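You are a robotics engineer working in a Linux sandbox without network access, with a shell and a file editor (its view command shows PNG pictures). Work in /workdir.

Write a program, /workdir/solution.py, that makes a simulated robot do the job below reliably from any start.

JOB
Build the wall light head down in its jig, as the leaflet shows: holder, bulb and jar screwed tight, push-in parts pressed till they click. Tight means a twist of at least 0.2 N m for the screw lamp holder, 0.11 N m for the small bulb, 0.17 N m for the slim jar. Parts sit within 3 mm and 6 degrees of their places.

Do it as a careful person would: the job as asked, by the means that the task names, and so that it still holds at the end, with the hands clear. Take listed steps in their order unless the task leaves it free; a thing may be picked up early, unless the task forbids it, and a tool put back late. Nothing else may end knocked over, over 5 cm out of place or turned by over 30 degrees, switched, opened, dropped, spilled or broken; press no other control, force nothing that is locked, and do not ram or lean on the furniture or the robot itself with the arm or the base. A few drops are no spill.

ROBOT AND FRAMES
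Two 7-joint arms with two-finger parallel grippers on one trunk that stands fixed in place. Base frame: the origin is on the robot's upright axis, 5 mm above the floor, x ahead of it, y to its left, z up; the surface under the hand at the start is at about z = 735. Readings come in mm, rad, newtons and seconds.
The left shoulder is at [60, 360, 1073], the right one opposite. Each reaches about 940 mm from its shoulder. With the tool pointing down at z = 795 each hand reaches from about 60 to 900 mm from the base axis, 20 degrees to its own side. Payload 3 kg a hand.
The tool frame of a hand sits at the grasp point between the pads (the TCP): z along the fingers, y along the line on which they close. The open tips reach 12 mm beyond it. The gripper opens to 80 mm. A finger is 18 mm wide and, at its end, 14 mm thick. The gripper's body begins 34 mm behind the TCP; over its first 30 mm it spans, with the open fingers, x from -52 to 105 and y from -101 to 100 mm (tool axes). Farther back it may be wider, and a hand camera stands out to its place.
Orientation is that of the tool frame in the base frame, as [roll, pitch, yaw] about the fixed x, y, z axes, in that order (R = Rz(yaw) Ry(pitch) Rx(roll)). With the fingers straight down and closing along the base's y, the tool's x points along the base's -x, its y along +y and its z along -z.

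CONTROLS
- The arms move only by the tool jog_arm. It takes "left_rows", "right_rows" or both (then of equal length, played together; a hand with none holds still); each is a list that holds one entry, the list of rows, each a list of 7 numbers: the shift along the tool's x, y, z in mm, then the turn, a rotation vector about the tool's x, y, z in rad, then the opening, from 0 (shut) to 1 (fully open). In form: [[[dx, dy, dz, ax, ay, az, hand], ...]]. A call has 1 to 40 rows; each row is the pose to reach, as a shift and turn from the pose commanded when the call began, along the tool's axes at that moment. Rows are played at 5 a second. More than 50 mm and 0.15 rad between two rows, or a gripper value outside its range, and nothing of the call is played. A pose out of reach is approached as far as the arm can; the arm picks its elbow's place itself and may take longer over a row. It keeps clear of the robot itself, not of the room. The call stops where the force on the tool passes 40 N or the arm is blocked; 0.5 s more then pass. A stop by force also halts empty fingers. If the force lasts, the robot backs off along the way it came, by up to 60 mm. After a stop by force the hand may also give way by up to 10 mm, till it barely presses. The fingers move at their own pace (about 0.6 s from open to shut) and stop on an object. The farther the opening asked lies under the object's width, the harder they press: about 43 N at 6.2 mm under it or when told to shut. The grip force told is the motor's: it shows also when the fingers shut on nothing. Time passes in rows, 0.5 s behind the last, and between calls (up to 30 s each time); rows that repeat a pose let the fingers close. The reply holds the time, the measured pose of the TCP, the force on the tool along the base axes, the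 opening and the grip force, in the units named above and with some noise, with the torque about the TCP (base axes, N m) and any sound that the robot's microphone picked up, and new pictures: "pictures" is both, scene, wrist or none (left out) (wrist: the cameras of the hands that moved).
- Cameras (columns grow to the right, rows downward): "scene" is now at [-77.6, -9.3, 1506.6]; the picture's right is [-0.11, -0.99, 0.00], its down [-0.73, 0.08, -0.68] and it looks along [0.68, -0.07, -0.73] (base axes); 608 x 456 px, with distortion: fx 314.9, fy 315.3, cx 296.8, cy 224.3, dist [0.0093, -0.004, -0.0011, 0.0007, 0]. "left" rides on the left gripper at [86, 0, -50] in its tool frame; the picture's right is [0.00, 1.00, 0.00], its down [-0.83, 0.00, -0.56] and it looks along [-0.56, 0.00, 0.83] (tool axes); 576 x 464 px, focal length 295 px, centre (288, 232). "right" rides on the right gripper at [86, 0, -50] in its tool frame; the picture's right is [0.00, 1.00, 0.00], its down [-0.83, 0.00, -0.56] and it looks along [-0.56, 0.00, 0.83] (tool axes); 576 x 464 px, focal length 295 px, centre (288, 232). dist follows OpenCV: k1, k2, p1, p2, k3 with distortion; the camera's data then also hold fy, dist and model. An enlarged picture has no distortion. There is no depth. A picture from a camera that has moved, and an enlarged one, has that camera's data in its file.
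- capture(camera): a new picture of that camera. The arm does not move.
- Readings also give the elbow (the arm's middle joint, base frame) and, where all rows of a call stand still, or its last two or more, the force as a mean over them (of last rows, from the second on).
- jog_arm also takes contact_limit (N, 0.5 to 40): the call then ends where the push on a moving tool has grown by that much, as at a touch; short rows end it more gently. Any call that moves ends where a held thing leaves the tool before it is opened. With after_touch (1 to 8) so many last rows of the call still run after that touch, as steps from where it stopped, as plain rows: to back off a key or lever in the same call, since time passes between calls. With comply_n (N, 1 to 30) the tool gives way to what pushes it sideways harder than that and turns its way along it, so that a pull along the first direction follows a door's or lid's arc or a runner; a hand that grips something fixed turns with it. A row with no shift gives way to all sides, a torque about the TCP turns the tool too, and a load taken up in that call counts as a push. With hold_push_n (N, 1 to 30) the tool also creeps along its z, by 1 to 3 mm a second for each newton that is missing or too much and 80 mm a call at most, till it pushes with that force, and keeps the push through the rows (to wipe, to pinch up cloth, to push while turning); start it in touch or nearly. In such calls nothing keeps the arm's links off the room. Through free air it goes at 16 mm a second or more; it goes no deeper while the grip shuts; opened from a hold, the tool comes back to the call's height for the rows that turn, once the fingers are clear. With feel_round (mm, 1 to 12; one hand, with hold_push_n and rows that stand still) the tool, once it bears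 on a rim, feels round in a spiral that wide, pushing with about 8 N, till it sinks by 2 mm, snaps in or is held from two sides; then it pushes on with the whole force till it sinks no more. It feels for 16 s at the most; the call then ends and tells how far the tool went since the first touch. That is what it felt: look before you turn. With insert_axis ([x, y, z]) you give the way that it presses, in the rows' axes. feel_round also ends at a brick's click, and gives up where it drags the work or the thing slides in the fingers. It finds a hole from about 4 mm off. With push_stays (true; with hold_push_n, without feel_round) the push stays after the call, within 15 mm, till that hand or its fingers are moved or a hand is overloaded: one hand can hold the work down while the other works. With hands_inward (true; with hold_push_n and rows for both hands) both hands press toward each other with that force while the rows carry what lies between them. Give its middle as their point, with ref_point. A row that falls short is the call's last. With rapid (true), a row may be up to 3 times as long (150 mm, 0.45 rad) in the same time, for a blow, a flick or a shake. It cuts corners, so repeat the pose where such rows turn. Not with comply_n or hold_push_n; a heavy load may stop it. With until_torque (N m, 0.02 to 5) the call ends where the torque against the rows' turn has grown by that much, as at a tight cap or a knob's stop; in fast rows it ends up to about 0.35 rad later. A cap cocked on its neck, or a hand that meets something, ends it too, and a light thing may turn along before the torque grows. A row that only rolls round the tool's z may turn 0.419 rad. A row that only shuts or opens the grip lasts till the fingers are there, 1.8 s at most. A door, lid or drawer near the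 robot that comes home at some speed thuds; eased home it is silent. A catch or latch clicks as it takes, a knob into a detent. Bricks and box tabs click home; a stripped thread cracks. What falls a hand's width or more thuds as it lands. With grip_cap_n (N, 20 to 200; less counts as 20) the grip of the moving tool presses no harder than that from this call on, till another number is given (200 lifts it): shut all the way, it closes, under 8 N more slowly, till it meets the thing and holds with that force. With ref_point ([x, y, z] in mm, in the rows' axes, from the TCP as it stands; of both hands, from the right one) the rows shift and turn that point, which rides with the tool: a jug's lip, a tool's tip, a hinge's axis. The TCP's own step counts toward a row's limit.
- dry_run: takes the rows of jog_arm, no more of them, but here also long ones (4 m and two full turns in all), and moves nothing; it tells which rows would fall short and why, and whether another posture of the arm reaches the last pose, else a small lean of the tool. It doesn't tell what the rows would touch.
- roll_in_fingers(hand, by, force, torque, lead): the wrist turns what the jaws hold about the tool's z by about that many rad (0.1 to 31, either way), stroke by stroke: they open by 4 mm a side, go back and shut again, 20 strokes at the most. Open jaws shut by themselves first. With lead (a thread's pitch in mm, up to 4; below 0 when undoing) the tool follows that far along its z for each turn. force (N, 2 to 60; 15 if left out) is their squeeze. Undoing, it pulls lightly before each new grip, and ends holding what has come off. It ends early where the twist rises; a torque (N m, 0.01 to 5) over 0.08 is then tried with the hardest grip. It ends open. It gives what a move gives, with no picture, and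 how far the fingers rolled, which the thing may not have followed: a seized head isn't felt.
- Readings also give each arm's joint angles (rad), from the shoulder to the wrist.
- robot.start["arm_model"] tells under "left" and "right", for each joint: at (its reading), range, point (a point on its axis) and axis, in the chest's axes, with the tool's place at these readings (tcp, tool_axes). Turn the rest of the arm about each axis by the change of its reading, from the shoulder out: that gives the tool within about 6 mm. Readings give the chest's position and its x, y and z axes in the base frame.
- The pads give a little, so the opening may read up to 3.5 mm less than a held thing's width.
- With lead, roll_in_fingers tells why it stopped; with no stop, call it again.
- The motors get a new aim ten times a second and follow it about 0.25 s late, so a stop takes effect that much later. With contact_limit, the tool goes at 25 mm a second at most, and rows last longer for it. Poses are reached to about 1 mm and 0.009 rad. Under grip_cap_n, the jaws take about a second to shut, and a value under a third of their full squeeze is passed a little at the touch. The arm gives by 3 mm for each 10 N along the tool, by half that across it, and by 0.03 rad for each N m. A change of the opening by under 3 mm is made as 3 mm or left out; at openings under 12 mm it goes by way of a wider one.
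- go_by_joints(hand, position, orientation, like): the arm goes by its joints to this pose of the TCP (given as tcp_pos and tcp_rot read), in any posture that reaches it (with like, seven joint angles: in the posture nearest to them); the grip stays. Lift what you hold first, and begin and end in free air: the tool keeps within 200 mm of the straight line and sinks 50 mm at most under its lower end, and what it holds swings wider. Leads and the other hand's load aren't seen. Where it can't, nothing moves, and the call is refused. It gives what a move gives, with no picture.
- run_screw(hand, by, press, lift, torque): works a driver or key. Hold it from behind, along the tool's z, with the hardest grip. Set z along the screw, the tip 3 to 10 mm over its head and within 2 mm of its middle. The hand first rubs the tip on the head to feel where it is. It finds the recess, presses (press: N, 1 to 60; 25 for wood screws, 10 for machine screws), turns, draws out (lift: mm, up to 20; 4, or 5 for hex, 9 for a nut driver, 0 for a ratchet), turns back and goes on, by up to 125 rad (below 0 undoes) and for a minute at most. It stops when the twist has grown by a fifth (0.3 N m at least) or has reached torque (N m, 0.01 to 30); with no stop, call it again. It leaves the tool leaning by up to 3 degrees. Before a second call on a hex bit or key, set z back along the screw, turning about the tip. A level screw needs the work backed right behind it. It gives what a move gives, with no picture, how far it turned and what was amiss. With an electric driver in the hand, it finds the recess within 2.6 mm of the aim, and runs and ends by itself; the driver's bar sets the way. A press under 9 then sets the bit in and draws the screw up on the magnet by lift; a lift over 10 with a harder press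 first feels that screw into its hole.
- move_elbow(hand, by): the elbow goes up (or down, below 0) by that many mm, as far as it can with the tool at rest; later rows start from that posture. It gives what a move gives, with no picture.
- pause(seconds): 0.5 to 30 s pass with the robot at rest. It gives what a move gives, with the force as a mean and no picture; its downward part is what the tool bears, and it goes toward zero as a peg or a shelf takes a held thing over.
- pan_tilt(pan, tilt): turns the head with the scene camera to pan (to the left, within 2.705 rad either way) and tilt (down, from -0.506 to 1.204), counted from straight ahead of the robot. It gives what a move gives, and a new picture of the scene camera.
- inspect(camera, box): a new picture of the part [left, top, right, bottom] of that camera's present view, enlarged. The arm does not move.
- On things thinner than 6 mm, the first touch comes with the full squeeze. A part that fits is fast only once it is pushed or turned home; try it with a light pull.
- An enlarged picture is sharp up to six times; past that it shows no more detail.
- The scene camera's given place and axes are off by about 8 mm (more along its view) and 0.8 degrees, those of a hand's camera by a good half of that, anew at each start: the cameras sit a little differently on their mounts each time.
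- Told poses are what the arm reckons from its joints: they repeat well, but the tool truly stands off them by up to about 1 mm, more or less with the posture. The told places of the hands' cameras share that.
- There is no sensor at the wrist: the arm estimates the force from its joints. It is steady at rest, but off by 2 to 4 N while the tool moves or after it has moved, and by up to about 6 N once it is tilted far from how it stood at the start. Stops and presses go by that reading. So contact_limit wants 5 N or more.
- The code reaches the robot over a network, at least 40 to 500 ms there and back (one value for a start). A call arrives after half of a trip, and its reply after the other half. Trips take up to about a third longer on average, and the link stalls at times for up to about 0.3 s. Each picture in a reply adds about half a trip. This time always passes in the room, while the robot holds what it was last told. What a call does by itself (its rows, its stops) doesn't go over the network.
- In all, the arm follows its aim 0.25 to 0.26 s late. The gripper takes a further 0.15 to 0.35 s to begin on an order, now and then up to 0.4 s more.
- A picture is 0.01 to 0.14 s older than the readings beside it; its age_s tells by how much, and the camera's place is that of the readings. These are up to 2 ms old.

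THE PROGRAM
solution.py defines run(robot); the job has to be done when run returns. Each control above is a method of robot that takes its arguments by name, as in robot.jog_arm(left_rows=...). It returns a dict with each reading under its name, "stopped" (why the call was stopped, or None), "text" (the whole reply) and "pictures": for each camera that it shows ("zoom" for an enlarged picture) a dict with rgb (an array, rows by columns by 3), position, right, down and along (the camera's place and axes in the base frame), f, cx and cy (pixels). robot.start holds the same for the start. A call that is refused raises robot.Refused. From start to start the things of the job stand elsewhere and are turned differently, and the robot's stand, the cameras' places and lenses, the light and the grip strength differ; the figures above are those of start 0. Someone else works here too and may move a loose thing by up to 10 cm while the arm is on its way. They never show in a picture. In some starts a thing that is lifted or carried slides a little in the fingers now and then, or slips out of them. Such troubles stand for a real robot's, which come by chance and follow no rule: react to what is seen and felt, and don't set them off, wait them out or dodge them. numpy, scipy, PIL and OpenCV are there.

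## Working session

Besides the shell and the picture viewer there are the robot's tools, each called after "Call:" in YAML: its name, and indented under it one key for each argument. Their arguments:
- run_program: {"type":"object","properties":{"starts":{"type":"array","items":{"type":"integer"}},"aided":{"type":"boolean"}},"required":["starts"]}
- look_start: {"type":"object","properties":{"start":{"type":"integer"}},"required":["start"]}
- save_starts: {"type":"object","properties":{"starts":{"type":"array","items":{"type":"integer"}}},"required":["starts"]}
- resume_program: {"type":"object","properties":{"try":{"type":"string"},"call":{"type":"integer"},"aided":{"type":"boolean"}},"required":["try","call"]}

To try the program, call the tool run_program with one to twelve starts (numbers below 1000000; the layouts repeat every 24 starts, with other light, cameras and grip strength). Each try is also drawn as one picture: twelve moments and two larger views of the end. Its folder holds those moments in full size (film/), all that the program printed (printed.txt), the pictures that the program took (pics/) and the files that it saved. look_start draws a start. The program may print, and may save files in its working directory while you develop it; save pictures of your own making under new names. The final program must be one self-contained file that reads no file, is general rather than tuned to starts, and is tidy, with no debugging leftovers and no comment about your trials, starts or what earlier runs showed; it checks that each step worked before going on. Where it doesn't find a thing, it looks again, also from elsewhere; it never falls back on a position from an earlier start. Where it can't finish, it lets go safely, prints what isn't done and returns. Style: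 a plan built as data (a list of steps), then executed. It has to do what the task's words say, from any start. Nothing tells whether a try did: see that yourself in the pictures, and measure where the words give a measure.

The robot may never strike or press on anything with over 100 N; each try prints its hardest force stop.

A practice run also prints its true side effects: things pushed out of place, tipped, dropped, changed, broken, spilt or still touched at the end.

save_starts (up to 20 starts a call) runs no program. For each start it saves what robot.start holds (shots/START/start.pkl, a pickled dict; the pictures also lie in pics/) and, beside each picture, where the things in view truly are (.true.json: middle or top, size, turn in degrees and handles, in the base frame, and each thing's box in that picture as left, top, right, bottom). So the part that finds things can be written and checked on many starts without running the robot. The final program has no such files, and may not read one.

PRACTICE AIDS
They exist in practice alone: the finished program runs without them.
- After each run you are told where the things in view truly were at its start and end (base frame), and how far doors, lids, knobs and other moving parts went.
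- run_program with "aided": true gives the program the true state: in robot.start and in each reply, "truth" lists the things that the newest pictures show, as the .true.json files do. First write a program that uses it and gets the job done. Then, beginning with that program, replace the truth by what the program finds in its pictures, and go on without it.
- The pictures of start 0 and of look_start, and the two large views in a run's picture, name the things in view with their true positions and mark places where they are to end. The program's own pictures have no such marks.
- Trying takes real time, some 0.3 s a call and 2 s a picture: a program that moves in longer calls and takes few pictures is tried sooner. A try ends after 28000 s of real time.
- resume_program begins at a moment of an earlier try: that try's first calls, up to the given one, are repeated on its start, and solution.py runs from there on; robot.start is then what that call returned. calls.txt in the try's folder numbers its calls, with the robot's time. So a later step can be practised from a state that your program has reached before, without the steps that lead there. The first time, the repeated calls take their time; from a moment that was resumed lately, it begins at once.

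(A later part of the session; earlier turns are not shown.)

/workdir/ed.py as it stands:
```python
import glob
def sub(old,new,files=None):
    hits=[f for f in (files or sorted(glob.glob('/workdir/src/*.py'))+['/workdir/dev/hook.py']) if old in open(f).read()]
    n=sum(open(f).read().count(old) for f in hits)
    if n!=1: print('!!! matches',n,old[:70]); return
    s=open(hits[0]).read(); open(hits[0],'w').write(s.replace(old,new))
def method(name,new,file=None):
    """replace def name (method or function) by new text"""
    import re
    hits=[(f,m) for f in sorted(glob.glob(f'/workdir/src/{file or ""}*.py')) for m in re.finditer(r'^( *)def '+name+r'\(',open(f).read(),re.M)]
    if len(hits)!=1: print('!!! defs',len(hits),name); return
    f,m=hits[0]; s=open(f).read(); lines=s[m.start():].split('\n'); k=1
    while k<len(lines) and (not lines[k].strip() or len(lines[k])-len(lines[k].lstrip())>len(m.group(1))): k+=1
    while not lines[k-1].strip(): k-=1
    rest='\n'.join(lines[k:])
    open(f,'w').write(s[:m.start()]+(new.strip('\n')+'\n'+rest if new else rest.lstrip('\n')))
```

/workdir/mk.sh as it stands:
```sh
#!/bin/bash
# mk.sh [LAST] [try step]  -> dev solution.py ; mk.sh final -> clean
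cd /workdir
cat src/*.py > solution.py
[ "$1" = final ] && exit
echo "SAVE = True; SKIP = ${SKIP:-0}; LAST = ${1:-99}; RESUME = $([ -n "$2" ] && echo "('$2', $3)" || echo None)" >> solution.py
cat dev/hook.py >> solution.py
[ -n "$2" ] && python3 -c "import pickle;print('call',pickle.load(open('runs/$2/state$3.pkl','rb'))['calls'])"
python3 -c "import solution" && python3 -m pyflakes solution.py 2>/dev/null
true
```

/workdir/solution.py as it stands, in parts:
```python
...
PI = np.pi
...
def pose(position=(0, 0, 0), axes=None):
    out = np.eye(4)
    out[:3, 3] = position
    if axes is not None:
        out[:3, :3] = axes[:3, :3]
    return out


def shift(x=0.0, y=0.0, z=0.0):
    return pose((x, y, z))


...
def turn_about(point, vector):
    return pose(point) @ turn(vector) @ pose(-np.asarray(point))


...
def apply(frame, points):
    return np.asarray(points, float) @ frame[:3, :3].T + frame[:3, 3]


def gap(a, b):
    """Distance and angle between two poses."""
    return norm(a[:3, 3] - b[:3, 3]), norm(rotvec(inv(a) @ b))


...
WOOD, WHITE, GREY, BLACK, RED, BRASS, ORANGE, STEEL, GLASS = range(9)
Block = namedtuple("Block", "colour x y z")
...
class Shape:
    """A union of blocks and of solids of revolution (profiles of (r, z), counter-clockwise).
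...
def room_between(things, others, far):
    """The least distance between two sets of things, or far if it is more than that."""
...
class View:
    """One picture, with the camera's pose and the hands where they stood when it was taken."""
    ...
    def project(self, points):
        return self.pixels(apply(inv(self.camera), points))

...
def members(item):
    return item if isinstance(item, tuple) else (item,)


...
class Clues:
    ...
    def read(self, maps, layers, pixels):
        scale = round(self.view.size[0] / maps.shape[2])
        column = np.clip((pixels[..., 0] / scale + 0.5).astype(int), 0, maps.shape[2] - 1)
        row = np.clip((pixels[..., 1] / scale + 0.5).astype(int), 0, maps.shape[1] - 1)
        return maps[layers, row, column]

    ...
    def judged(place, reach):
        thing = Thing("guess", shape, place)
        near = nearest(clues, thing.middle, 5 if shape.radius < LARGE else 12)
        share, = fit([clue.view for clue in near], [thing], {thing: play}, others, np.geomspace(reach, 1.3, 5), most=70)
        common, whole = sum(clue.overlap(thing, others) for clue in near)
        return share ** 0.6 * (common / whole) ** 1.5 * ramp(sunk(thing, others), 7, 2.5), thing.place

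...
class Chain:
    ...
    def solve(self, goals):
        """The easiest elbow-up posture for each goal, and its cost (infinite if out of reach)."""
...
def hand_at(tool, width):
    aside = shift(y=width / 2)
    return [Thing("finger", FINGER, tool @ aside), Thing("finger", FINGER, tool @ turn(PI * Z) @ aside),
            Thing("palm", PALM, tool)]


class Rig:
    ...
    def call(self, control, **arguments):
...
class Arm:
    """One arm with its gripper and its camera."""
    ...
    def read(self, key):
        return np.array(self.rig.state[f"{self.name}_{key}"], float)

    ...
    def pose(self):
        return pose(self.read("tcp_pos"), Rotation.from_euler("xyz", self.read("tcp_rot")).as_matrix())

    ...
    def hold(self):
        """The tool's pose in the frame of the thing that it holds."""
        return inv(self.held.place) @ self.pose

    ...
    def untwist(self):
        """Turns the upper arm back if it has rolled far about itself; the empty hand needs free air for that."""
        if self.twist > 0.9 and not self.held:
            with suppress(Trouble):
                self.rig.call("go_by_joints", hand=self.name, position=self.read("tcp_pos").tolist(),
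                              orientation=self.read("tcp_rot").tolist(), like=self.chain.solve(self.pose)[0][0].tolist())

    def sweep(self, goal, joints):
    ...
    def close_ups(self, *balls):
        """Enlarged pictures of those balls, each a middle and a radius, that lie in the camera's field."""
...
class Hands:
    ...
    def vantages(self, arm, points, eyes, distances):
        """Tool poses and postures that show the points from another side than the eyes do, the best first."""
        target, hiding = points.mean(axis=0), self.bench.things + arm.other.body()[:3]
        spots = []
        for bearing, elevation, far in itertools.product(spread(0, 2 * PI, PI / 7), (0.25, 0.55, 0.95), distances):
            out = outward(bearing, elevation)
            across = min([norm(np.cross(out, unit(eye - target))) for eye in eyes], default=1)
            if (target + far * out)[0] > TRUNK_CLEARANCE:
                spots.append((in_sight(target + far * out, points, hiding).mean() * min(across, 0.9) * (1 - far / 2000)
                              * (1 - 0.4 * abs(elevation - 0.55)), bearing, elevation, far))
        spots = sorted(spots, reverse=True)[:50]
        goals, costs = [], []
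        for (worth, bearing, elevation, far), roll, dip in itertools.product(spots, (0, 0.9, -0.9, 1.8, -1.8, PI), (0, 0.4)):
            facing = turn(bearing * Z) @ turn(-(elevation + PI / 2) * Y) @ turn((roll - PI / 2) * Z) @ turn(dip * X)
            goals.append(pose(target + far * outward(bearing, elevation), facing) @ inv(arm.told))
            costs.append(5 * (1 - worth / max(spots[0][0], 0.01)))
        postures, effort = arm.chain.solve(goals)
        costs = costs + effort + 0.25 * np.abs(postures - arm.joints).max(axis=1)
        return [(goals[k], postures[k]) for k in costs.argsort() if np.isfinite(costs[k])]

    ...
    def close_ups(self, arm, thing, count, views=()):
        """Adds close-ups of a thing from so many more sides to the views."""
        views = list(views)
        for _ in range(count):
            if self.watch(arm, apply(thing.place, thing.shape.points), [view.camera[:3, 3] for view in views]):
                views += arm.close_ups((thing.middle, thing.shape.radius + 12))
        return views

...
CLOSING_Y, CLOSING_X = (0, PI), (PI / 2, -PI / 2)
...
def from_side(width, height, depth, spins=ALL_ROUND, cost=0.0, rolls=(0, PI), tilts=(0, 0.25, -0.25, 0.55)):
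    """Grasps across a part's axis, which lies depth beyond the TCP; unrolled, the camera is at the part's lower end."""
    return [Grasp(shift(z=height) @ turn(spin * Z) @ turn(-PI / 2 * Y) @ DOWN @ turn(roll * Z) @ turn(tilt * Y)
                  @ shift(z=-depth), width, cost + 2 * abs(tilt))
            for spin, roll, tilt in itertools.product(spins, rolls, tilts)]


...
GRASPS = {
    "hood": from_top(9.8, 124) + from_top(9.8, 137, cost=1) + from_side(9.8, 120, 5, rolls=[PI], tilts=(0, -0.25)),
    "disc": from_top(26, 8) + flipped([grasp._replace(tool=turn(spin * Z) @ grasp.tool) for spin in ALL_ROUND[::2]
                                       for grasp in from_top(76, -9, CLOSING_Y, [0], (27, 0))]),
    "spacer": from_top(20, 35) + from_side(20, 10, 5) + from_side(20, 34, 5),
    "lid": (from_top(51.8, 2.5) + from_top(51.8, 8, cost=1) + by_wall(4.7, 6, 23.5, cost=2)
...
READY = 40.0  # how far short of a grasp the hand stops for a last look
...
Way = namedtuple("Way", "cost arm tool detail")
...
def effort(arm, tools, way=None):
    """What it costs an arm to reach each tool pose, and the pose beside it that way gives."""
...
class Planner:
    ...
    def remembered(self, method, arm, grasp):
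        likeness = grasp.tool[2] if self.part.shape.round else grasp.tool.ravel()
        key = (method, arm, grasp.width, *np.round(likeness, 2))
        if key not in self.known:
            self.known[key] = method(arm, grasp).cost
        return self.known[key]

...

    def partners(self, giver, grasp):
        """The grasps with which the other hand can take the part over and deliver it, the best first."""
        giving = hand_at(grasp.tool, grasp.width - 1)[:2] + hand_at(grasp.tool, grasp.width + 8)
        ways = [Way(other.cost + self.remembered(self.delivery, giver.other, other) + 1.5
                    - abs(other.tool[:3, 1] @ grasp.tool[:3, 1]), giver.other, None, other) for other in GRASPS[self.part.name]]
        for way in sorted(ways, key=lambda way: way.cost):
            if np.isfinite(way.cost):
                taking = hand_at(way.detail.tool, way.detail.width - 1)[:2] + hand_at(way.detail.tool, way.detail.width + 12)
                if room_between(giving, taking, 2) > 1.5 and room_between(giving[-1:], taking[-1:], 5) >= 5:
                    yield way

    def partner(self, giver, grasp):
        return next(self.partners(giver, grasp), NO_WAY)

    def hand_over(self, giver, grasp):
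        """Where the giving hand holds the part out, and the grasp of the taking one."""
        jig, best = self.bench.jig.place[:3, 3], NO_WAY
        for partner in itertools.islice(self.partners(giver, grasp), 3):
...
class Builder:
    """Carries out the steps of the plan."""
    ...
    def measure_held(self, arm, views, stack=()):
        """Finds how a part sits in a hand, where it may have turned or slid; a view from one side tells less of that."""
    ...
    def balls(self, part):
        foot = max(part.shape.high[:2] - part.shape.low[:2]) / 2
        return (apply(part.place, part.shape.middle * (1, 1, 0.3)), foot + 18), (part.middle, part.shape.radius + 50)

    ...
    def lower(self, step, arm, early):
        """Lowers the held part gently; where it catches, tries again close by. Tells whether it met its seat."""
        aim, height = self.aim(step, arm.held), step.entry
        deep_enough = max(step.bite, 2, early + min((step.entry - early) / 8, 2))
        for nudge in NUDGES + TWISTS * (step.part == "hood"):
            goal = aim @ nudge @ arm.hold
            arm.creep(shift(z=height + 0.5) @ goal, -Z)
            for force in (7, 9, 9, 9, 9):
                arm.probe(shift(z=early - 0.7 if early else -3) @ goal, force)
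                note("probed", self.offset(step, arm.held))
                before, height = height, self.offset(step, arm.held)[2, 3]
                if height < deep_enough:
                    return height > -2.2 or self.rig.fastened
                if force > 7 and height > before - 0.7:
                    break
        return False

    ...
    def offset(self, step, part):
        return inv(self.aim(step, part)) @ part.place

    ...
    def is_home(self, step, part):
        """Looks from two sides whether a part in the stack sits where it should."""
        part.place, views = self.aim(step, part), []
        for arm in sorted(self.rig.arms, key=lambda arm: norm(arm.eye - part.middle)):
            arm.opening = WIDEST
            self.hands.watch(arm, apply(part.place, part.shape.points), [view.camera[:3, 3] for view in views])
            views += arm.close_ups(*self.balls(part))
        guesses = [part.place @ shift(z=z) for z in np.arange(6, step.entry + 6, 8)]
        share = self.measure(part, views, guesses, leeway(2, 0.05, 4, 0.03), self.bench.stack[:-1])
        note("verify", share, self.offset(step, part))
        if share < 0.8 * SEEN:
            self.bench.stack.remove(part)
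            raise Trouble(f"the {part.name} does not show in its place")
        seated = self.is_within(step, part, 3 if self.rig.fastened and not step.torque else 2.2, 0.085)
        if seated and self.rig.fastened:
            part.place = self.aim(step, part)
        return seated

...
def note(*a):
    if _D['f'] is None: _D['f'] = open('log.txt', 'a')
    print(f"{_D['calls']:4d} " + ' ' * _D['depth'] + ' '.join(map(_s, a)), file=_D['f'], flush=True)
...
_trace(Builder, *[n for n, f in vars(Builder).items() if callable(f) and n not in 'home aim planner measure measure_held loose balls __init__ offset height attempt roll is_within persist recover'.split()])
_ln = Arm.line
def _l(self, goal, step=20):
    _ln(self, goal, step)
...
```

```bash
cd /workdir && python3 - <<'E'
from ed import *
sub('''                note("probed", self.offset(step, arm.held))
''','')
sub('''        note("verify", share, self.offset(step, part))
''','')
sub('''_ln = Arm.line
''','''_of = Builder.offset
def _off(self, step, part):
    r = _of(self, step, part); f = __import__('sys')._getframe(1)
    if f.f_code.co_name == 'lower': note('probed', r)
    if f.f_back.f_code.co_name == 'is_home': note('verify', 0.0, r)
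    return r
Builder.offset = _off
_ln = Arm.line
''')
E
./mk.sh final; awk 'length>120 {print FILENAME": "FNR": "$0}' src/*.py | cut -c5-; python3 -m pyflakes solution.py; cat tr
```

```text
10_shape.py: 221:     balls = [np.array([(*thing.middle, thing.shape.radius) for thing in group]).reshape(-1, 4) for group in (things, others)]
20_parts.py: 22:                   Block(BLACK, (-7, 7), (-7, 7), (1.6, 27)), Block(BLACK, (-5.5, 5.5), (-5.5, 5.5), (0, 1.6)), step=2.5),
20_parts.py: 37:                   Block(WHITE, (49.4, 61.2), (-32.3, 32.3), (22, 32)), Block(WHITE, (75.8, 89.3), (-32.3, 32.3), (22, 32)),
20_parts.py: 51:                   Lathe(WHITE, [(0, 20), (8.3, 20), (15.6, 36), (15.6, 48), (14.8, 52.5), (11.5, 57.5), (6.2, 61), (0, 62)]),
20_parts.py: 54:     "collar": Shape(Lathe(BLACK, [(39, 0), (41, 0), (42.4, 2), (42.4, 7), (47, 7), (47, 10.3), (30, 10.3), (30, 24.6), (27.2, 24.6),
30_fit.py: 126:     red, _, blue = np.vstack([cv2.remap(view.rgb, view.project(points)[None].astype(np.float32), None, cv2.INTER_LINEAR)[0]
30_fit.py: 154:             jacobian[:, k] = np.hstack([way, np.cross(apply(pair.thing.place, pair.points) - members(item)[0].middle, way)])
35_search.py: 182:         if (len(best) < 10 and all(np.greater(gap(place @ middle, other @ middle), (3 * step, 0.5)).any() for other in best)
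35_search.py: 212:         change = turn_about(apply(place, centre), nudge[3:]) if pivot is None else turn_about(apply(place, pivot), PI * Z)
50_arm.py: 67:             if arm.held and (f"({arm.name} hand): the held thing left" in reply["text"] or arm.width < max(arm.held_width - 9, 0.8)):
50_arm.py: 203:                               orientation=self.read("tcp_rot").tolist(), like=self.chain.solve(self.pose)[0][0].tolist())
50_arm.py: 206:         """Poses and postures on a straight line to a goal and its posture, turning the way round that the joints allow."""
50_arm.py: 216:         return View(picture, self.mount, slack, [part for arm in self.rig.arms for part in hand_at(arm.pose, arm.width)])
60_bench.py: 12: SURROUNDINGS = Shape(Block(GREY, (-900, 900), (690, 1200), (0, 1200)), Block(WHITE, (-300, 900), (-1200, -720), (0, 200)),
70_hands.py: 8: OUTLOOKS = [((-210, 130, 380), 0, 0.35), ((-270, 0, 250), 0, -0.45), ((-25, -150, 300), 1.4, 0), ((-20, 0, 330), 0, 0.5),
70_hands.py: 133:         for (worth, bearing, elevation, far), roll, dip in itertools.product(spots, (0, 0.9, -0.9, 1.8, -1.8, PI), (0, 0.4)):
80_grasp.py: 52:              + [grasp._replace(tool=shift(69) @ grasp.tool) for grasp in from_side(40, 20, 30, CLOSING_X, 0, CLOSING_X, (0, 0.25, -0.25))]),
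80_grasp.py: 64:               + [grasp._replace(tool=shift(y=19) @ grasp.tool) for grasp in from_side(5, 65.5, 8, CLOSING_Y, 0, CLOSING_X)
80_grasp.py: 160:                     - abs(other.tool[:3, 1] @ grasp.tool[:3, 1]), giver.other, None, other) for other in GRASPS[self.part.name]]
80_grasp.py: 163:                 taking = hand_at(way.detail.tool, way.detail.width - 1)[:2] + hand_at(way.detail.tool, way.detail.width + 12)
80_grasp.py: 265:             for (grasp, skew), tool, cost in zip(options, tools, effort(arm, tools, lambda at: at @ shift(z=-READY))[1]):
80_grasp.py: 289:         """Where shut fingers come down beside a part that cannot be grasped, and the shift that brings it into the open."""
90_build.py: 154:         """Finds how a part sits in a hand, where it may have turned or slid; a view from one side tells less of that."""
90_build.py: 191:             self.measure_held(arm, [*arm.other.close_ups(*self.balls(part)), *arm.close_ups(*self.balls(part))], self.bench.stack)
#!/usr/bin/env python3
# tr runprefix : per start, per step: troubles and sounds
import sys,re,glob,collections
for f in sorted(glob.glob(f'/workdir/runs/{sys.argv[1]}*/log.txt'),key=lambda f:int(f.split('start')[1].split('/')[0])):
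    steps=collections.OrderedDict(); cur='look'
    for l in open(f):
        m=re.search(r'===== step (\d+) (\w+)',l)
        if m: cur=m[1]+m[2][:4]
        ev=steps.setdefault(cur,[])
        m=re.search(r'TROUBLE (\w+) (.*)',l)
        if m and m[1]!='carry_out': ev.append(m[1]+':'+re.sub(r'the |stopped in row \d+ \(\w+ hand\): |; the commanded.*| \(the readings.*?\)|force on the tool passed its ','',m[2])[:70])
        m=re.search(r"'heard': '([^']*)",l)
        if m and (len(sys.argv)>2 or m[1]!='snap'): ev.append(m[1].upper())
        elif re.search(r"STOP.*passed its limit at (\d+)",l): ev.append('F'+re.search(r"limit at (\d+)",l)[1])
        for w in ('lay_down','WOULD MEET','press_home','screw_home','CRASH','push_aside'):
            if re.search(r'^ *\d+ +'+w,l): ev.append(w)
        if 'leant' in l: ev.append('LEANT')
        if ' probed ' in l: ev.append('probe')
    out=[]
    for k,ev in steps.items():
        c=collections.Counter(ev)
        if c['probe']<=1: del c['probe']
        if c: out.append(k+' '+', '.join(a+(f' x{n}' if n>1 else '') for a,n in c.items()))
    print(f.split('/')[-2][4:],' | '.join(out))
python3.13: No module named pyflakes
```

```bash
cd /workdir && python3 - <<'E'
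from ed import *
sub('''    balls = [np.array([(*thing.middle, thing.shape.radius) for thing in group]).reshape(-1, 4) for group in (things, others)]''',
'''    balls = [np.reshape([(*thing.middle, thing.shape.radius) for thing in each], (-1, 4)) for each in (things, others)]''')
sub('''(0, 1.6)), step=2.5),''','''(0, 1.6)),
                  step=2.5),''')
sub('''                  Block(WHITE, (49.4, 61.2), (-32.3, 32.3), (22, 32)), Block(WHITE, (75.8, 89.3), (-32.3, 32.3), (22, 32)),
''','''                  Block(WHITE, (49.4, 61.2), (-32.3, 32.3), (22, 32)),
                  Block(WHITE, (75.8, 89.3), (-32.3, 32.3), (22, 32)),
''')
sub('''(14.8, 52.5), (11.5, 57.5), (6.2, 61), (0, 62)]),
                  step=1.5),''','''(14.8, 52.5), (11.5, 57.5), (6.2, 61),
                                (0, 62)]), step=1.5),''')
sub('''(47, 10.3), (30, 10.3), (30, 24.6), (27.2, 24.6),
                                  (27.2, 7.5), (39, 7.5)])),''','''(47, 10.3), (30, 10.3), (30, 24.6),
                                  (27.2, 24.6), (27.2, 7.5), (39, 7.5)])),''')
sub('''    red, _, blue = np.vstack([cv2.remap(view.rgb, view.project(points)[None].astype(np.float32), None, cv2.INTER_LINEAR)[0]
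                              for view in views]).T + 10.0
''','''    shown = [cv2.remap(view.rgb, np.float32([view.project(points)]), None, cv2.INTER_LINEAR)[0] for view in views]
    red, _, blue = np.vstack(shown).T + 10.0
''')
sub('''            jacobian[:, k] = np.hstack([way, np.cross(apply(pair.thing.place, pair.points) - members(item)[0].middle, way)])
''','''            lever = apply(pair.thing.place, pair.points) - members(item)[0].middle
            jacobian[:, k] = np.hstack([way, np.cross(lever, way)])
''')
sub('''        if (len(best) < 10 and all(np.greater(gap(place @ middle, other @ middle), (3 * step, 0.5)).any() for other in best)
''','''        if (len(best) < 10
                and all(np.greater(gap(place @ middle, other @ middle), (3 * step, 0.5)).any() for other in best)
''')
sub('''        change = turn_about(apply(place, centre), nudge[3:]) if pivot is None else turn_about(apply(place, pivot), PI * Z)
        tried.append(judged(pose(nudge[:3]) @ change @ place, reach))
''','''        point, vector = (centre, nudge[3:]) if pivot is None else (pivot, PI * Z)
        tried.append(judged(pose(nudge[:3]) @ turn_about(apply(place, point), vector) @ place, reach))
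''')
sub('''            if arm.held and (f"({arm.name} hand): the held thing left" in reply["text"] or arm.width < max(arm.held_width - 9, 0.8)):
''','''            told = f"({arm.name} hand): the held thing left" in reply["text"]
            if arm.held and (told or arm.width < max(arm.held_width - 9, 0.8)):
''')
sub('''            with suppress(Trouble):
                self.rig.call("go_by_joints", hand=self.name, position=self.read("tcp_pos").tolist(),
                              orientation=self.read("tcp_rot").tolist(), like=self.chain.solve(self.pose)[0][0].tolist())
''','''            (posture,), _ = self.chain.solve(self.pose)
            with suppress(Trouble):
                self.rig.call("go_by_joints", hand=self.name, position=self.read("tcp_pos").tolist(),
                              orientation=self.read("tcp_rot").tolist(), like=posture.tolist())
''')
sub('''"""Poses and postures on a straight line to a goal and its posture, turning the way round that the joints allow."""''','''"""Poses and postures on a straight line to a goal and its posture, turning the way that the joints allow."""''')
sub('''        return View(picture, self.mount, slack, [part for arm in self.rig.arms for part in hand_at(arm.pose, arm.width)])
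''','''        hands = [piece for arm in self.rig.arms for piece in hand_at(arm.pose, arm.width)]
        return View(picture, self.mount, slack, hands)
''')
sub('''SURROUNDINGS = Shape(Block(GREY, (-900, 900), (690, 1200), (0, 1200)), Block(WHITE, (-300, 900), (-1200, -720), (0, 200)),
                     step=900)''','''SURROUNDINGS = Shape(Block(GREY, (-900, 900), (690, 1200), (0, 1200)),
                     Block(WHITE, (-300, 900), (-1200, -720), (0, 200)), step=900)''')
sub('''OUTLOOKS = [((-210, 130, 380), 0, 0.35), ((-270, 0, 250), 0, -0.45), ((-25, -150, 300), 1.4, 0), ((-20, 0, 330), 0, 0.5),
            ((60, 36, 300), -2.6, 0.2), ((-25, 150, 300), -1.4, 0), ((-30, 400, 330), -1.4, 0),
            ((-30, 300, 380), 0, 0.15), ((-210, 330, 380), 0, 0.4)]''','''OUTLOOKS = [((-210, 130, 380), 0, 0.35), ((-270, 0, 250), 0, -0.45), ((-25, -150, 300), 1.4, 0),
            ((-20, 0, 330), 0, 0.5), ((60, 36, 300), -2.6, 0.2), ((-25, 150, 300), -1.4, 0),
            ((-30, 400, 330), -1.4, 0), ((-30, 300, 380), 0, 0.15), ((-210, 330, 380), 0, 0.4)]''')
sub('''        goals, costs = [], []
        for (worth, bearing, elevation, far), roll, dip in itertools.product(spots, (0, 0.9, -0.9, 1.8, -1.8, PI), (0, 0.4)):
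''','''        goals, costs, rolls = [], [], (0, 0.9, -0.9, 1.8, -1.8, PI)
        for (worth, bearing, elevation, far), roll, dip in itertools.product(spots, rolls, (0, 0.4)):
''')
sub('''             + [grasp._replace(tool=shift(69) @ grasp.tool) for grasp in from_side(40, 20, 30, CLOSING_X, 0, CLOSING_X, (0, 0.25, -0.25))]),
''','''             + [grasp._replace(tool=shift(69) @ grasp.tool)
                for grasp in from_side(40, 20, 30, CLOSING_X, 0, CLOSING_X, (0, 0.25, -0.25))]),
''')
sub('''              + [grasp._replace(tool=shift(y=19) @ grasp.tool) for grasp in from_side(5, 65.5, 8, CLOSING_Y, 0, CLOSING_X)
                 if grasp.tool[0, 2] > 0]),''','''              + [grasp._replace(tool=shift(y=19) @ grasp.tool)
                 for grasp in from_side(5, 65.5, 8, CLOSING_Y, 0, CLOSING_X) if grasp.tool[0, 2] > 0]),''')
method('partners','''
    def partners(self, giver, grasp):
        """The grasps with which the other hand can take the part over and deliver it, the best first."""

        def shut_and_open(hold, spare):
            return hand_at(hold.tool, hold.width - 1)[:2] + hand_at(hold.tool, hold.width + spare)

        giving, ways = shut_and_open(grasp, 8), []
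        for other in GRASPS[self.part.name]:
            cost = other.cost + self.remembered(self.delivery, giver.other, other)
            ways.append(Way(cost + 1.5 - abs(other.tool[:3, 1] @ grasp.tool[:3, 1]), giver.other, None, other))
        for way in sorted(ways, key=lambda way: way.cost):
            if np.isfinite(way.cost):
                taking = shut_and_open(way.detail, 12)
                if room_between(giving, taking, 2) > 1.5 and room_between(giving[-1:], taking[-1:], 5) >= 5:
                    yield way
''')
sub('''            for (grasp, skew), tool, cost in zip(options, tools, effort(arm, tools, lambda at: at @ shift(z=-READY))[1]):
''','''            _, costs = effort(arm, tools, lambda at: at @ shift(z=-READY))
            for (grasp, skew), tool, cost in zip(options, tools, costs):
''')
sub('''"""Where shut fingers come down beside a part that cannot be grasped, and the shift that brings it into the open."""''','''"""Where shut fingers come down beside a part that cannot be grasped, and the shift that pushes it free."""''')
sub('''"""Finds how a part sits in a hand, where it may have turned or slid; a view from one side tells less of that."""''','''"""Finds how a part sits in a hand, where it may have turned or slid; one side alone tells less of that."""''')
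sub('''            self.measure_held(arm, [*arm.other.close_ups(*self.balls(part)), *arm.close_ups(*self.balls(part))], self.bench.stack)
''','''            views = arm.other.close_ups(*self.balls(part)) + arm.close_ups(*self.balls(part))
            self.measure_held(arm, views, self.bench.stack)
''')
E
./mk.sh final; awk 'length>120 {print FILENAME": "FNR": "$0}' src/*.py | cut -c5-
python3 - <<'E'
import ast,re,collections,builtins
s=open('/workdir/solution.py').read(); t=ast.parse(s)
words=collections.Counter(re.findall(r'\w+',s))
defs=[n.name for n in ast.walk(t) if isinstance(n,(ast.FunctionDef,ast.ClassDef))]+[n.id for n in ast.walk(t) if isinstance(n,ast.Name) and isinstance(n.ctx,ast.Store)]+[n.attr for n in ast.walk(t) if isinstance(n,ast.Attribute) and isinstance(n.ctx,ast.Store)]
print('unused',[d for d in set(defs) if words[d]==1])
known=set(defs)|set(dir(builtins))|{a.arg for n in ast.walk(t) if isinstance(n,ast.arguments) for a in n.args+n.kwonlyargs+[x for x in (n.vararg,n.kwarg) if x]}|{'np','cv2','itertools','namedtuple','suppress','ConvexHull','Rotation'}
print('undefined',{n.id for n in ast.walk(t) if isinstance(n,ast.Name) and n.id not in known})
E
./mk.sh; grep -n "^SAVE" solution.py; df -h /workdir | tail -1
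```

```text
unused []
undefined {'refusal', 'new'}
2201:SAVE = True; SKIP = 0; LAST = 99; RESUME = None
/dev/vda        252G   15G   67G  18% /
```

Call:
run_program:
  starts: [68,78,79,80,83,87,89,91]
  aided: false

```text
start 68: the program ran to its end; ended at 1857 s after 1198 calls; force stops 0; side effects: none; picture: runs/026_start68/film.png
truly, at the start (base frame, mm): lamp jig middle [627.0, 118.0, 784.0], turned -86.0 degrees; cone hood middle [676.0, 477.0, 819.0], turned -90.0 degrees; centring disc middle [721.0, 332.0, 754.0], turned 66.0 degrees; centring disc middle [598.0, 305.0, 754.0], turned -173.0 degrees; spacer tube middle [578.0, 411.0, 766.0], turned -87.0 degrees; drilled lid middle [549.0, 505.0, 751.0], turned -90.0 degrees; sealing sleeve middle [461.0, 452.0, 755.0], turned -115.0 degrees; bracket pipe middle [785.0, -95.0, 798.0], turned 67.0 degrees; wall plate middle [615.0, -277.0, 794.0], turned -86.0 degrees; screw lamp holder middle [483.0, 531.0, 757.0], turned -114.0 degrees; small bulb middle [434.0, 308.0, 754.0], turned -174.0 degrees; slim jar middle [784.0, -237.0, 769.0], turned 61.0 degrees; trim collar middle [598.0, -102.0, 756.0], turned -86.0 degrees; lever connector middle [499.0, -87.0, 761.0], turned -86.0 degrees; lever connector middle [457.0, -139.0, 747.0], turned -176.0 degrees; bracket cover middle [615.0, -207.0, 764.0], turned -86.0 degrees
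truly, at the end (base frame, mm): lamp jig middle [627.0, 118.0, 784.0], turned -86.0 degrees; cone hood middle [627.0, 128.0, 828.0], turned -88.0 degrees; centring disc middle [627.0, 128.0, 815.0], turned 53.0 degrees; centring disc middle [627.0, 128.0, 879.0], turned 159.0 degrees; spacer tube middle [627.0, 128.0, 847.0], turned -96.0 degrees; drilled lid middle [627.0, 128.0, 896.0], turned -131.0 degrees; bracket pipe middle [629.0, 104.0, 860.0], turned -86.0 degrees; wall plate middle [633.0, 45.0, 854.0], turned -86.0 degrees; slim jar middle [626.0, 128.0, 939.0], turned 59.0 degrees; trim collar middle [627.0, 128.0, 920.0], turned -66.0 degrees; bracket cover middle [632.0, 59.0, 859.0], turned -86.0 degrees; cable bush middle [618.0, 58.0, 882.0], turned 61.0 degrees; locking peg middle [652.0, 49.0, 872.0], turned 83.0 degrees; lamp stack board middle [595.0, 415.0, 759.0], turned -90.0 degrees; lamp body board middle [628.0, -178.0, 749.0], turned -86.0 degrees
The wall light is built.
step 16 t 1857 cpu 404 MB 409

start 78: the program ran to its end; ended at 2066 s after 1300 calls; force stops 0; side effects: none; picture: runs/026_start78/film.png
truly, at the start (base frame, mm): lamp jig middle [576.0, -37.0, 780.0], turned -143.0 degrees; cone hood middle [606.0, 354.0, 815.0], turned -89.0 degrees; centring disc middle [633.0, 188.0, 750.0], turned 71.0 degrees; centring disc middle [519.0, 231.0, 750.0], turned 97.0 degrees; spacer tube middle [462.0, 345.0, 762.0], turned -115.0 degrees; drilled lid middle [459.0, 408.0, 748.0], turned -87.0 degrees; sealing sleeve middle [410.0, 295.0, 751.0], turned -89.0 degrees; bracket pipe middle [725.0, -248.0, 794.0], turned -20.0 degrees; wall plate middle [537.0, -402.0, 790.0], turned -89.0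 degrees; screw lamp holder middle [385.0, 172.0, 754.0], turned 55.0 degrees; small bulb middle [432.0, 242.0, 756.0], turned 10.0 degrees; slim jar middle [678.0, -415.0, 766.0], turned 55.0 degrees; trim collar middle [529.0, -226.0, 753.0], turned -89.0 degrees; lever connector middle [383.0, -236.0, 738.0], turned 10.0 degrees; lever connector middle [593.0, -365.0, 747.0], turned -27.0 degrees; bracket cover middle [405.0, -448.0, 756.0], turned -25.0 degrees
truly, at the end (base frame, mm): lamp jig middle [576.0, -37.0, 780.0], turned -143.0 degrees; cone hood middle [584.0, -31.0, 824.0], turned -143.0 degrees; centring disc middle [584.0, -30.0, 811.0], turned 47.0 degrees; centring disc middle [585.0, -31.0, 875.0], turned 80.0 degrees; bracket pipe middle [565.0, -45.0, 856.0], turned -143.0 degrees; wall plate middle [518.0, -81.0, 851.0], turned -143.0 degrees; slim jar middle [584.0, -31.0, 936.0], turned 28.0 degrees; trim collar middle [584.0, -31.0, 917.0], turned -68.0 degrees; bracket cover middle [529.0, -73.0, 855.0], turned -143.0 degrees; cable bush middle [521.0, -61.0, 878.0], turned 64.0 degrees; lamp stack board middle [525.0, 291.0, 756.0], turned -89.0 degrees; lamp body board middle [555.0, -303.0, 746.0], turned -89.0 degrees
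The wall light is built.
step 16 t 2065 cpu 449 MB 415

start 79: the program ran to its end; ended at 1809 s after 1264 calls; force stops 0; side effects: none; picture: runs/026_start79/film.png
truly, at the start (base frame, mm): lamp jig middle [651.0, -6.0, 799.0], turned -19.0 degrees; cone hood middle [660.0, 417.0, 834.0], turned -90.0 degrees; centring disc middle [725.0, 280.0, 769.0], turned -10.0 degrees; centring disc middle [552.0, 228.0, 769.0], turned 168.0 degrees; spacer tube middle [555.0, 316.0, 781.0], turned 3.0 degrees; drilled lid middle [429.0, 213.0, 764.0], turned 179.0 degrees; sealing sleeve middle [442.0, 363.0, 770.0], turned -94.0 degrees; bracket pipe middle [687.0, -233.0, 814.0], turned 177.0 degrees; wall plate middle [542.0, -342.0, 809.0], turned -92.0 degrees; screw lamp holder middle [541.0, 469.0, 772.0], turned -71.0 degrees; small bulb middle [449.0, 486.0, 774.0], turned -30.0 degrees; slim jar middle [528.0, -283.0, 784.0], turned -143.0 degrees; trim collar middle [543.0, -166.0, 771.0], turned -92.0 degrees; lever connector middle [499.0, -387.0, 763.0], turned -92.0 degrees; lever connector middle [667.0, -356.0, 766.0], turned -81.0 degrees; bracket cover middle [418.0, -374.0, 774.0], turned 6.0 degrees
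truly, at the end (base frame, mm): lamp jig middle [651.0, -6.0, 799.0], turned -19.0 degrees; cone hood middle [642.0, -3.0, 843.0], turned -108.0 degrees; centring disc middle [642.0, -3.0, 830.0], turned -36.0 degrees; centring disc middle [642.0, -4.0, 894.0], turned 153.0 degrees; spacer tube middle [642.0, -3.0, 862.0], turned -25.0 degrees; bracket pipe middle [664.0, -11.0, 875.0], turned -18.0 degrees; wall plate middle [722.0, -29.0, 869.0], turned -18.0 degrees; screw lamp holder middle [642.0, -3.0, 925.0], turned 37.0 degrees; small bulb middle [642.0, -3.0, 956.0], turned 51.0 degrees; slim jar middle [642.0, -3.0, 954.0], turned 21.0 degrees; trim collar middle [642.0, -3.0, 935.0], turned 150.0 degrees; bracket cover middle [708.0, -25.0, 874.0], turned -18.0 degrees; cable bush middle [703.0, -38.0, 897.0], turned -142.0 degrees; locking peg middle [724.0, -10.0, 887.0], turned -40.0 degrees; lamp stack board middle [579.0, 356.0, 774.0], turned -90.0 degrees; lamp body board middle [566.0, -245.0, 764.0], turned -92.0 degrees
The wall light is built.
step 16 t 1809 cpu 366 MB 404

start 80: the program ran to its end; ended at 1842 s after 1145 calls; force stops 0; side effects: none; picture: runs/026_start80/film.png
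truly, at the start (base frame, mm): lamp jig middle [746.0, 114.0, 796.0], turned 110.0 degrees; cone hood middle [764.0, 493.0, 831.0], turned -87.0 degrees; centring disc middle [863.0, 310.0, 763.0], turned 85.0 degrees; centring disc middle [689.0, 303.0, 766.0], turned -61.0 degrees; spacer tube middle [637.0, 417.0, 778.0], turned 11.0 degrees; drilled lid middle [636.0, 513.0, 763.0], turned -87.0 degrees; sealing sleeve middle [586.0, 413.0, 767.0], turned -101.0 degrees; bracket pipe middle [774.0, -113.0, 811.0], turned -90.0 degrees; wall plate middle [656.0, -263.0, 806.0], turned -90.0 degrees; screw lamp holder middle [528.0, 547.0, 769.0], turned 24.0 degrees; small bulb middle [583.0, 306.0, 771.0], turned -123.0 degrees; slim jar middle [809.0, -258.0, 781.0], turned -91.0 degrees; trim collar middle [651.0, -86.0, 768.0], turned -90.0 degrees; lever connector middle [743.0, -16.0, 759.0], turned 90.0 degrees; lever connector middle [525.0, -88.0, 763.0], turned -178.0 degrees; bracket cover middle [661.0, -193.0, 776.0], turned -90.0 degrees
truly, at the end (base frame, mm): lamp jig middle [746.0, 114.0, 796.0], turned 110.0 degrees; cone hood middle [749.0, 104.0, 840.0], turned -161.0 degrees; centring disc middle [749.0, 105.0, 891.0], turned 40.0 degrees; centring disc middle [749.0, 104.0, 827.0], turned -81.0 degrees; spacer tube middle [750.0, 105.0, 859.0], turned -63.0 degrees; drilled lid middle [749.0, 105.0, 908.0], turned -124.0 degrees; sealing sleeve middle [749.0, 104.0, 915.0], turned -102.0 degrees; bracket pipe middle [742.0, 126.0, 872.0], turned 109.0 degrees; wall plate middle [656.0, -263.0, 806.0], turned -90.0 degrees; screw lamp holder middle [749.0, 104.0, 922.0], turned 42.0 degrees; small bulb middle [599.0, 296.0, 771.0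], turned -123.0 degrees; slim jar middle [810.0, -258.0, 781.0], turned -91.0 degrees; trim collar middle [652.0, -86.0, 768.0], turned -90.0 degrees; lever connector middle [692.0, 350.0, 763.0], turned -96.0 degrees; lever connector middle [713.0, 163.0, 856.0], turned -70.0 degrees; bracket cover middle [661.0, -193.0, 776.0], turned -90.0 degrees
Stopped, as the connector does not go home. Not done: connector, cover, grommet, plate, pin, bulb, jar, collar.
step 9 t 1842 cpu 505 MB 403

start 83: the program ran to its end; ended at 1950 s after 1632 calls; force stops 0; side effects: none; picture: runs/026_start83/film.png
truly, at the start (base frame, mm): lamp jig middle [717.0, -158.0, 797.0], turned -47.0 degrees; cone hood middle [756.0, 216.0, 832.0], turned -95.0 degrees; centring disc middle [752.0, 32.0, 767.0], turned 87.0 degrees; centring disc middle [624.0, 25.0, 766.0], turned -17.0 degrees; spacer tube middle [555.0, 219.0, 779.0], turned 62.0 degrees; drilled lid middle [631.0, 254.0, 764.0], turned -95.0 degrees; sealing sleeve middle [586.0, 139.0, 768.0], turned -105.0 degrees; bracket pipe middle [742.0, -379.0, 812.0], turned 17.0 degrees; wall plate middle [599.0, -525.0, 807.0], turned -93.0 degrees; screw lamp holder middle [552.0, 267.0, 770.0], turned -60.0 degrees; small bulb middle [513.0, 102.0, 772.0], turned -90.0 degrees; slim jar middle [712.0, -518.0, 783.0], turned 52.0 degrees; trim collar middle [603.0, -349.0, 769.0], turned -93.0 degrees; lever connector middle [445.0, -464.0, 758.0], turned 168.0 degrees; lever connector middle [502.0, -349.0, 774.0], turned 8.0 degrees; bracket cover middle [577.0, -462.0, 777.0], turned 103.0 degrees
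truly, at the end (base frame, mm): lamp jig middle [717.0, -158.0, 797.0], turned -47.0 degrees; cone hood middle [770.0, 200.0, 845.0], turned -132.0 degrees; centring disc middle [752.0, 32.0, 767.0], turned 87.0 degrees; centring disc middle [624.0, 25.0, 766.0], turned -17.0 degrees; spacer tube middle [555.0, 219.0, 779.0], turned 62.0 degrees; drilled lid middle [631.0, 254.0, 764.0], turned -95.0 degrees; sealing sleeve middle [586.0, 139.0, 768.0], turned -105.0 degrees; bracket pipe middle [742.0, -379.0, 812.0], turned 17.0 degrees; wall plate middle [599.0, -525.0, 807.0], turned -93.0 degrees; screw lamp holder middle [555.0, 266.0, 770.0], turned -23.0 degrees; small bulb middle [517.0, 104.0, 772.0], turned -27.0 degrees; slim jar middle [712.0, -518.0, 783.0], turned 52.0 degrees; trim collar middle [603.0, -349.0, 769.0], turned -93.0 degrees; lever connector middle [445.0, -464.0, 758.0], turned 168.0 degrees; lever connector middle [502.0, -349.0, 774.0], turned 8.0 degrees; bracket cover middle [577.0, -462.0, 777.0], turned 103.0 degrees
Stopped, as the hood did not find its seat. Not done: hood, disc, spacer, disc, lid, holder, sleeve, pipe, connector, connector, cover, grommet, plate, pin, bulb, jar, collar.
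step 0 t 1950 cpu 378 MB 408

start 87: the program ran to its end; ended at 1843 s after 1200 calls; force stops 0; side effects: none; picture: runs/026_start87/film.png
truly, at the start (base frame, mm): lamp jig middle [621.0, -11.0, 787.0], turned 94.0 degrees; cone hood middle [622.0, 356.0, 822.0], turned -89.0 degrees; centring disc middle [689.0, 161.0, 757.0], turned -57.0 degrees; centring disc middle [531.0, 209.0, 757.0], turned -89.0 degrees; spacer tube middle [522.0, 340.0, 769.0], turned 121.0 degrees; drilled lid middle [508.0, 412.0, 755.0], turned 156.0 degrees; sealing sleeve middle [457.0, 300.0, 758.0], turned 159.0 degrees; bracket pipe middle [680.0, -283.0, 802.0], turned 99.0 degrees; wall plate middle [548.0, -432.0, 797.0], turned -85.0 degrees; screw lamp holder middle [419.0, 374.0, 766.0], turned -89.0 degrees; small bulb middle [366.0, 183.0, 754.0], turned -122.0 degrees; slim jar middle [676.0, -412.0, 795.0], turned -85.0 degrees; trim collar middle [494.0, -223.0, 760.0], turned 87.0 degrees; lever connector middle [372.0, -239.0, 748.0], turned 179.0 degrees; lever connector middle [477.0, -384.0, 754.0], turned -15.0 degrees; bracket cover middle [575.0, -371.0, 767.0], turned 111.0 degrees
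truly, at the end (base frame, mm): lamp jig middle [621.0, -11.0, 787.0], turned 94.0 degrees; cone hood middle [621.0, -21.0, 831.0], turned -88.0 degrees; centring disc middle [621.0, -22.0, 818.0], turned -80.0 degrees; centring disc middle [621.0, -22.0, 882.0], turned -118.0 degrees; spacer tube middle [621.0, -22.0, 850.0], turned -6.0 degrees; drilled lid middle [621.0, -22.0, 900.0], turned 96.0 degrees; bracket pipe middle [620.0, 2.0, 863.0], turned 94.0 degrees; wall plate middle [615.0, 62.0, 858.0], turned 94.0 degrees; slim jar middle [621.0, -21.0, 943.0], turned 39.0 degrees; trim collar middle [621.0, -21.0, 924.0], turned 124.0 degrees; bracket cover middle [616.0, 48.0, 862.0], turned 94.0 degrees; cable bush middle [630.0, 48.0, 885.0], turned -111.0 degrees; locking peg middle [596.0, 57.0, 875.0], turned 90.0 degrees; lamp stack board middle [542.0, 292.0, 763.0], turned -89.0 degrees; lamp body board middle [559.0, -333.0, 753.0], turned -85.0 degrees
The wall light is built.
step 16 t 1843 cpu 380 MB 411

start 89: the program ran to its end; ended at 1752 s after 1232 calls; force stops 0; side effects: none; picture: runs/026_start89/film.png
truly, at the start (base frame, mm): lamp jig middle [705.0, 121.0, 784.0], turned 161.0 degrees; cone hood middle [720.0, 446.0, 819.0], turned -90.0 degrees; centring disc middle [755.0, 299.0, 754.0], turned -97.0 degrees; centring disc middle [626.0, 301.0, 754.0], turned -90.0 degrees; spacer tube middle [511.0, 454.0, 766.0], turned 165.0 degrees; drilled lid middle [593.0, 474.0, 752.0], turned -90.0 degrees; sealing sleeve middle [602.0, 413.0, 755.0], turned -16.0 degrees; bracket pipe middle [815.0, -129.0, 797.0], turned -54.0 degrees; wall plate middle [619.0, -304.0, 794.0], turned -90.0 degrees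; screw lamp holder middle [528.0, 515.0, 758.0], turned 40.0 degrees; small bulb middle [492.0, 323.0, 760.0], turned -129.0 degrees; slim jar middle [749.0, -296.0, 792.0], turned -90.0 degrees; trim collar middle [650.0, -96.0, 757.0], turned 143.0 degrees; lever connector middle [471.0, -130.0, 747.0], turned -180.0 degrees; lever connector middle [474.0, -216.0, 748.0], turned -180.0 degrees; bracket cover middle [624.0, -234.0, 764.0], turned -90.0 degrees
truly, at the end (base frame, mm): lamp jig middle [705.0, 121.0, 784.0], turned 161.0 degrees; cone hood middle [714.0, 117.0, 828.0], turned -110.0 degrees; centring disc middle [715.0, 118.0, 879.0], turned -110.0 degrees; centring disc middle [714.0, 118.0, 815.0], turned -111.0 degrees; drilled lid middle [715.0, 118.0, 897.0], turned -119.0 degrees; sealing sleeve middle [714.0, 117.0, 903.0], turned -40.0 degrees; bracket pipe middle [692.0, 125.0, 860.0], turned 162.0 degrees; wall plate middle [635.0, 144.0, 855.0], turned 162.0 degrees; small bulb middle [714.0, 117.0, 941.0], turned -56.0 degrees; slim jar middle [714.0, 117.0, 940.0], turned 25.0 degrees; trim collar middle [714.0, 118.0, 921.0], turned 161.0 degrees; bracket cover middle [648.0, 139.0, 859.0], turned 162.0 degrees; locking peg middle [632.0, 125.0, 872.0], turned -41.0 degrees; lamp body board middle [638.0, -207.0, 750.0], turned -90.0 degrees; lamp stack board middle [638.0, 384.0, 760.0], turned -90.0 degrees
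The wall light is built.
step 16 t 1752 cpu 384 MB 399

start 91: the program ran to its end; ended at 2250 s after 1198 calls; force stops 0; side effects: none; picture: runs/026_start91/film.png
truly, at the start (base frame, mm): lamp jig middle [506.0, 75.0, 787.0], turned -24.0 degrees; cone hood middle [575.0, 421.0, 822.0], turned -85.0 degrees; centring disc middle [696.0, 296.0, 753.0], turned -135.0 degrees; centring disc middle [509.0, 279.0, 757.0], turned -171.0 degrees; spacer tube middle [598.0, 335.0, 769.0], turned -132.0 degrees; drilled lid middle [446.0, 437.0, 755.0], turned -85.0 degrees; sealing sleeve middle [375.0, 372.0, 758.0], turned 73.0 degrees; bracket pipe middle [769.0, -195.0, 793.0], turned -78.0 degrees; wall plate middle [558.0, -360.0, 797.0], turned -81.0 degrees; screw lamp holder middle [388.0, 290.0, 761.0], turned 73.0 degrees; small bulb middle [409.0, 201.0, 757.0], turned -39.0 degrees; slim jar middle [678.0, -357.0, 773.0], turned 70.0 degrees; trim collar middle [526.0, -186.0, 760.0], turned -81.0 degrees; lever connector middle [416.0, -123.0, 748.0], turned 104.0 degrees; lever connector middle [458.0, -263.0, 754.0], turned -86.0 degrees; bracket cover middle [552.0, -290.0, 767.0], turned -81.0 degrees
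truly, at the end (base frame, mm): lamp jig middle [506.0, 75.0, 787.0], turned -24.0 degrees; cone hood middle [497.0, 79.0, 831.0], turned -114.0 degrees; centring disc middle [497.0, 79.0, 818.0], turned -164.0 degrees; centring disc middle [498.0, 79.0, 882.0], turned 159.0 degrees; spacer tube middle [497.0, 79.0, 850.0], turned -156.0 degrees; drilled lid middle [498.0, 79.0, 900.0], turned -157.0 degrees; bracket pipe middle [519.0, 69.0, 863.0], turned -23.0 degrees; wall plate middle [574.0, 46.0, 858.0], turned -23.0 degrees; slim jar middle [497.0, 79.0, 943.0], turned 39.0 degrees; trim collar middle [498.0, 79.0, 924.0], turned -77.0 degrees; bracket cover middle [561.0, 52.0, 862.0], turned -23.0 degrees; cable bush middle [555.0, 39.0, 885.0], turned -79.0 degrees; locking peg middle [578.0, 65.0, 875.0], turned 169.0 degrees; lamp body board middle [562.0, -259.0, 753.0], turned -81.0 degrees; lamp stack board middle [499.0, 352.0, 763.0], turned -85.0 degrees
The wall light is built.
step 16 t 2250 cpu 414 MB 410
```

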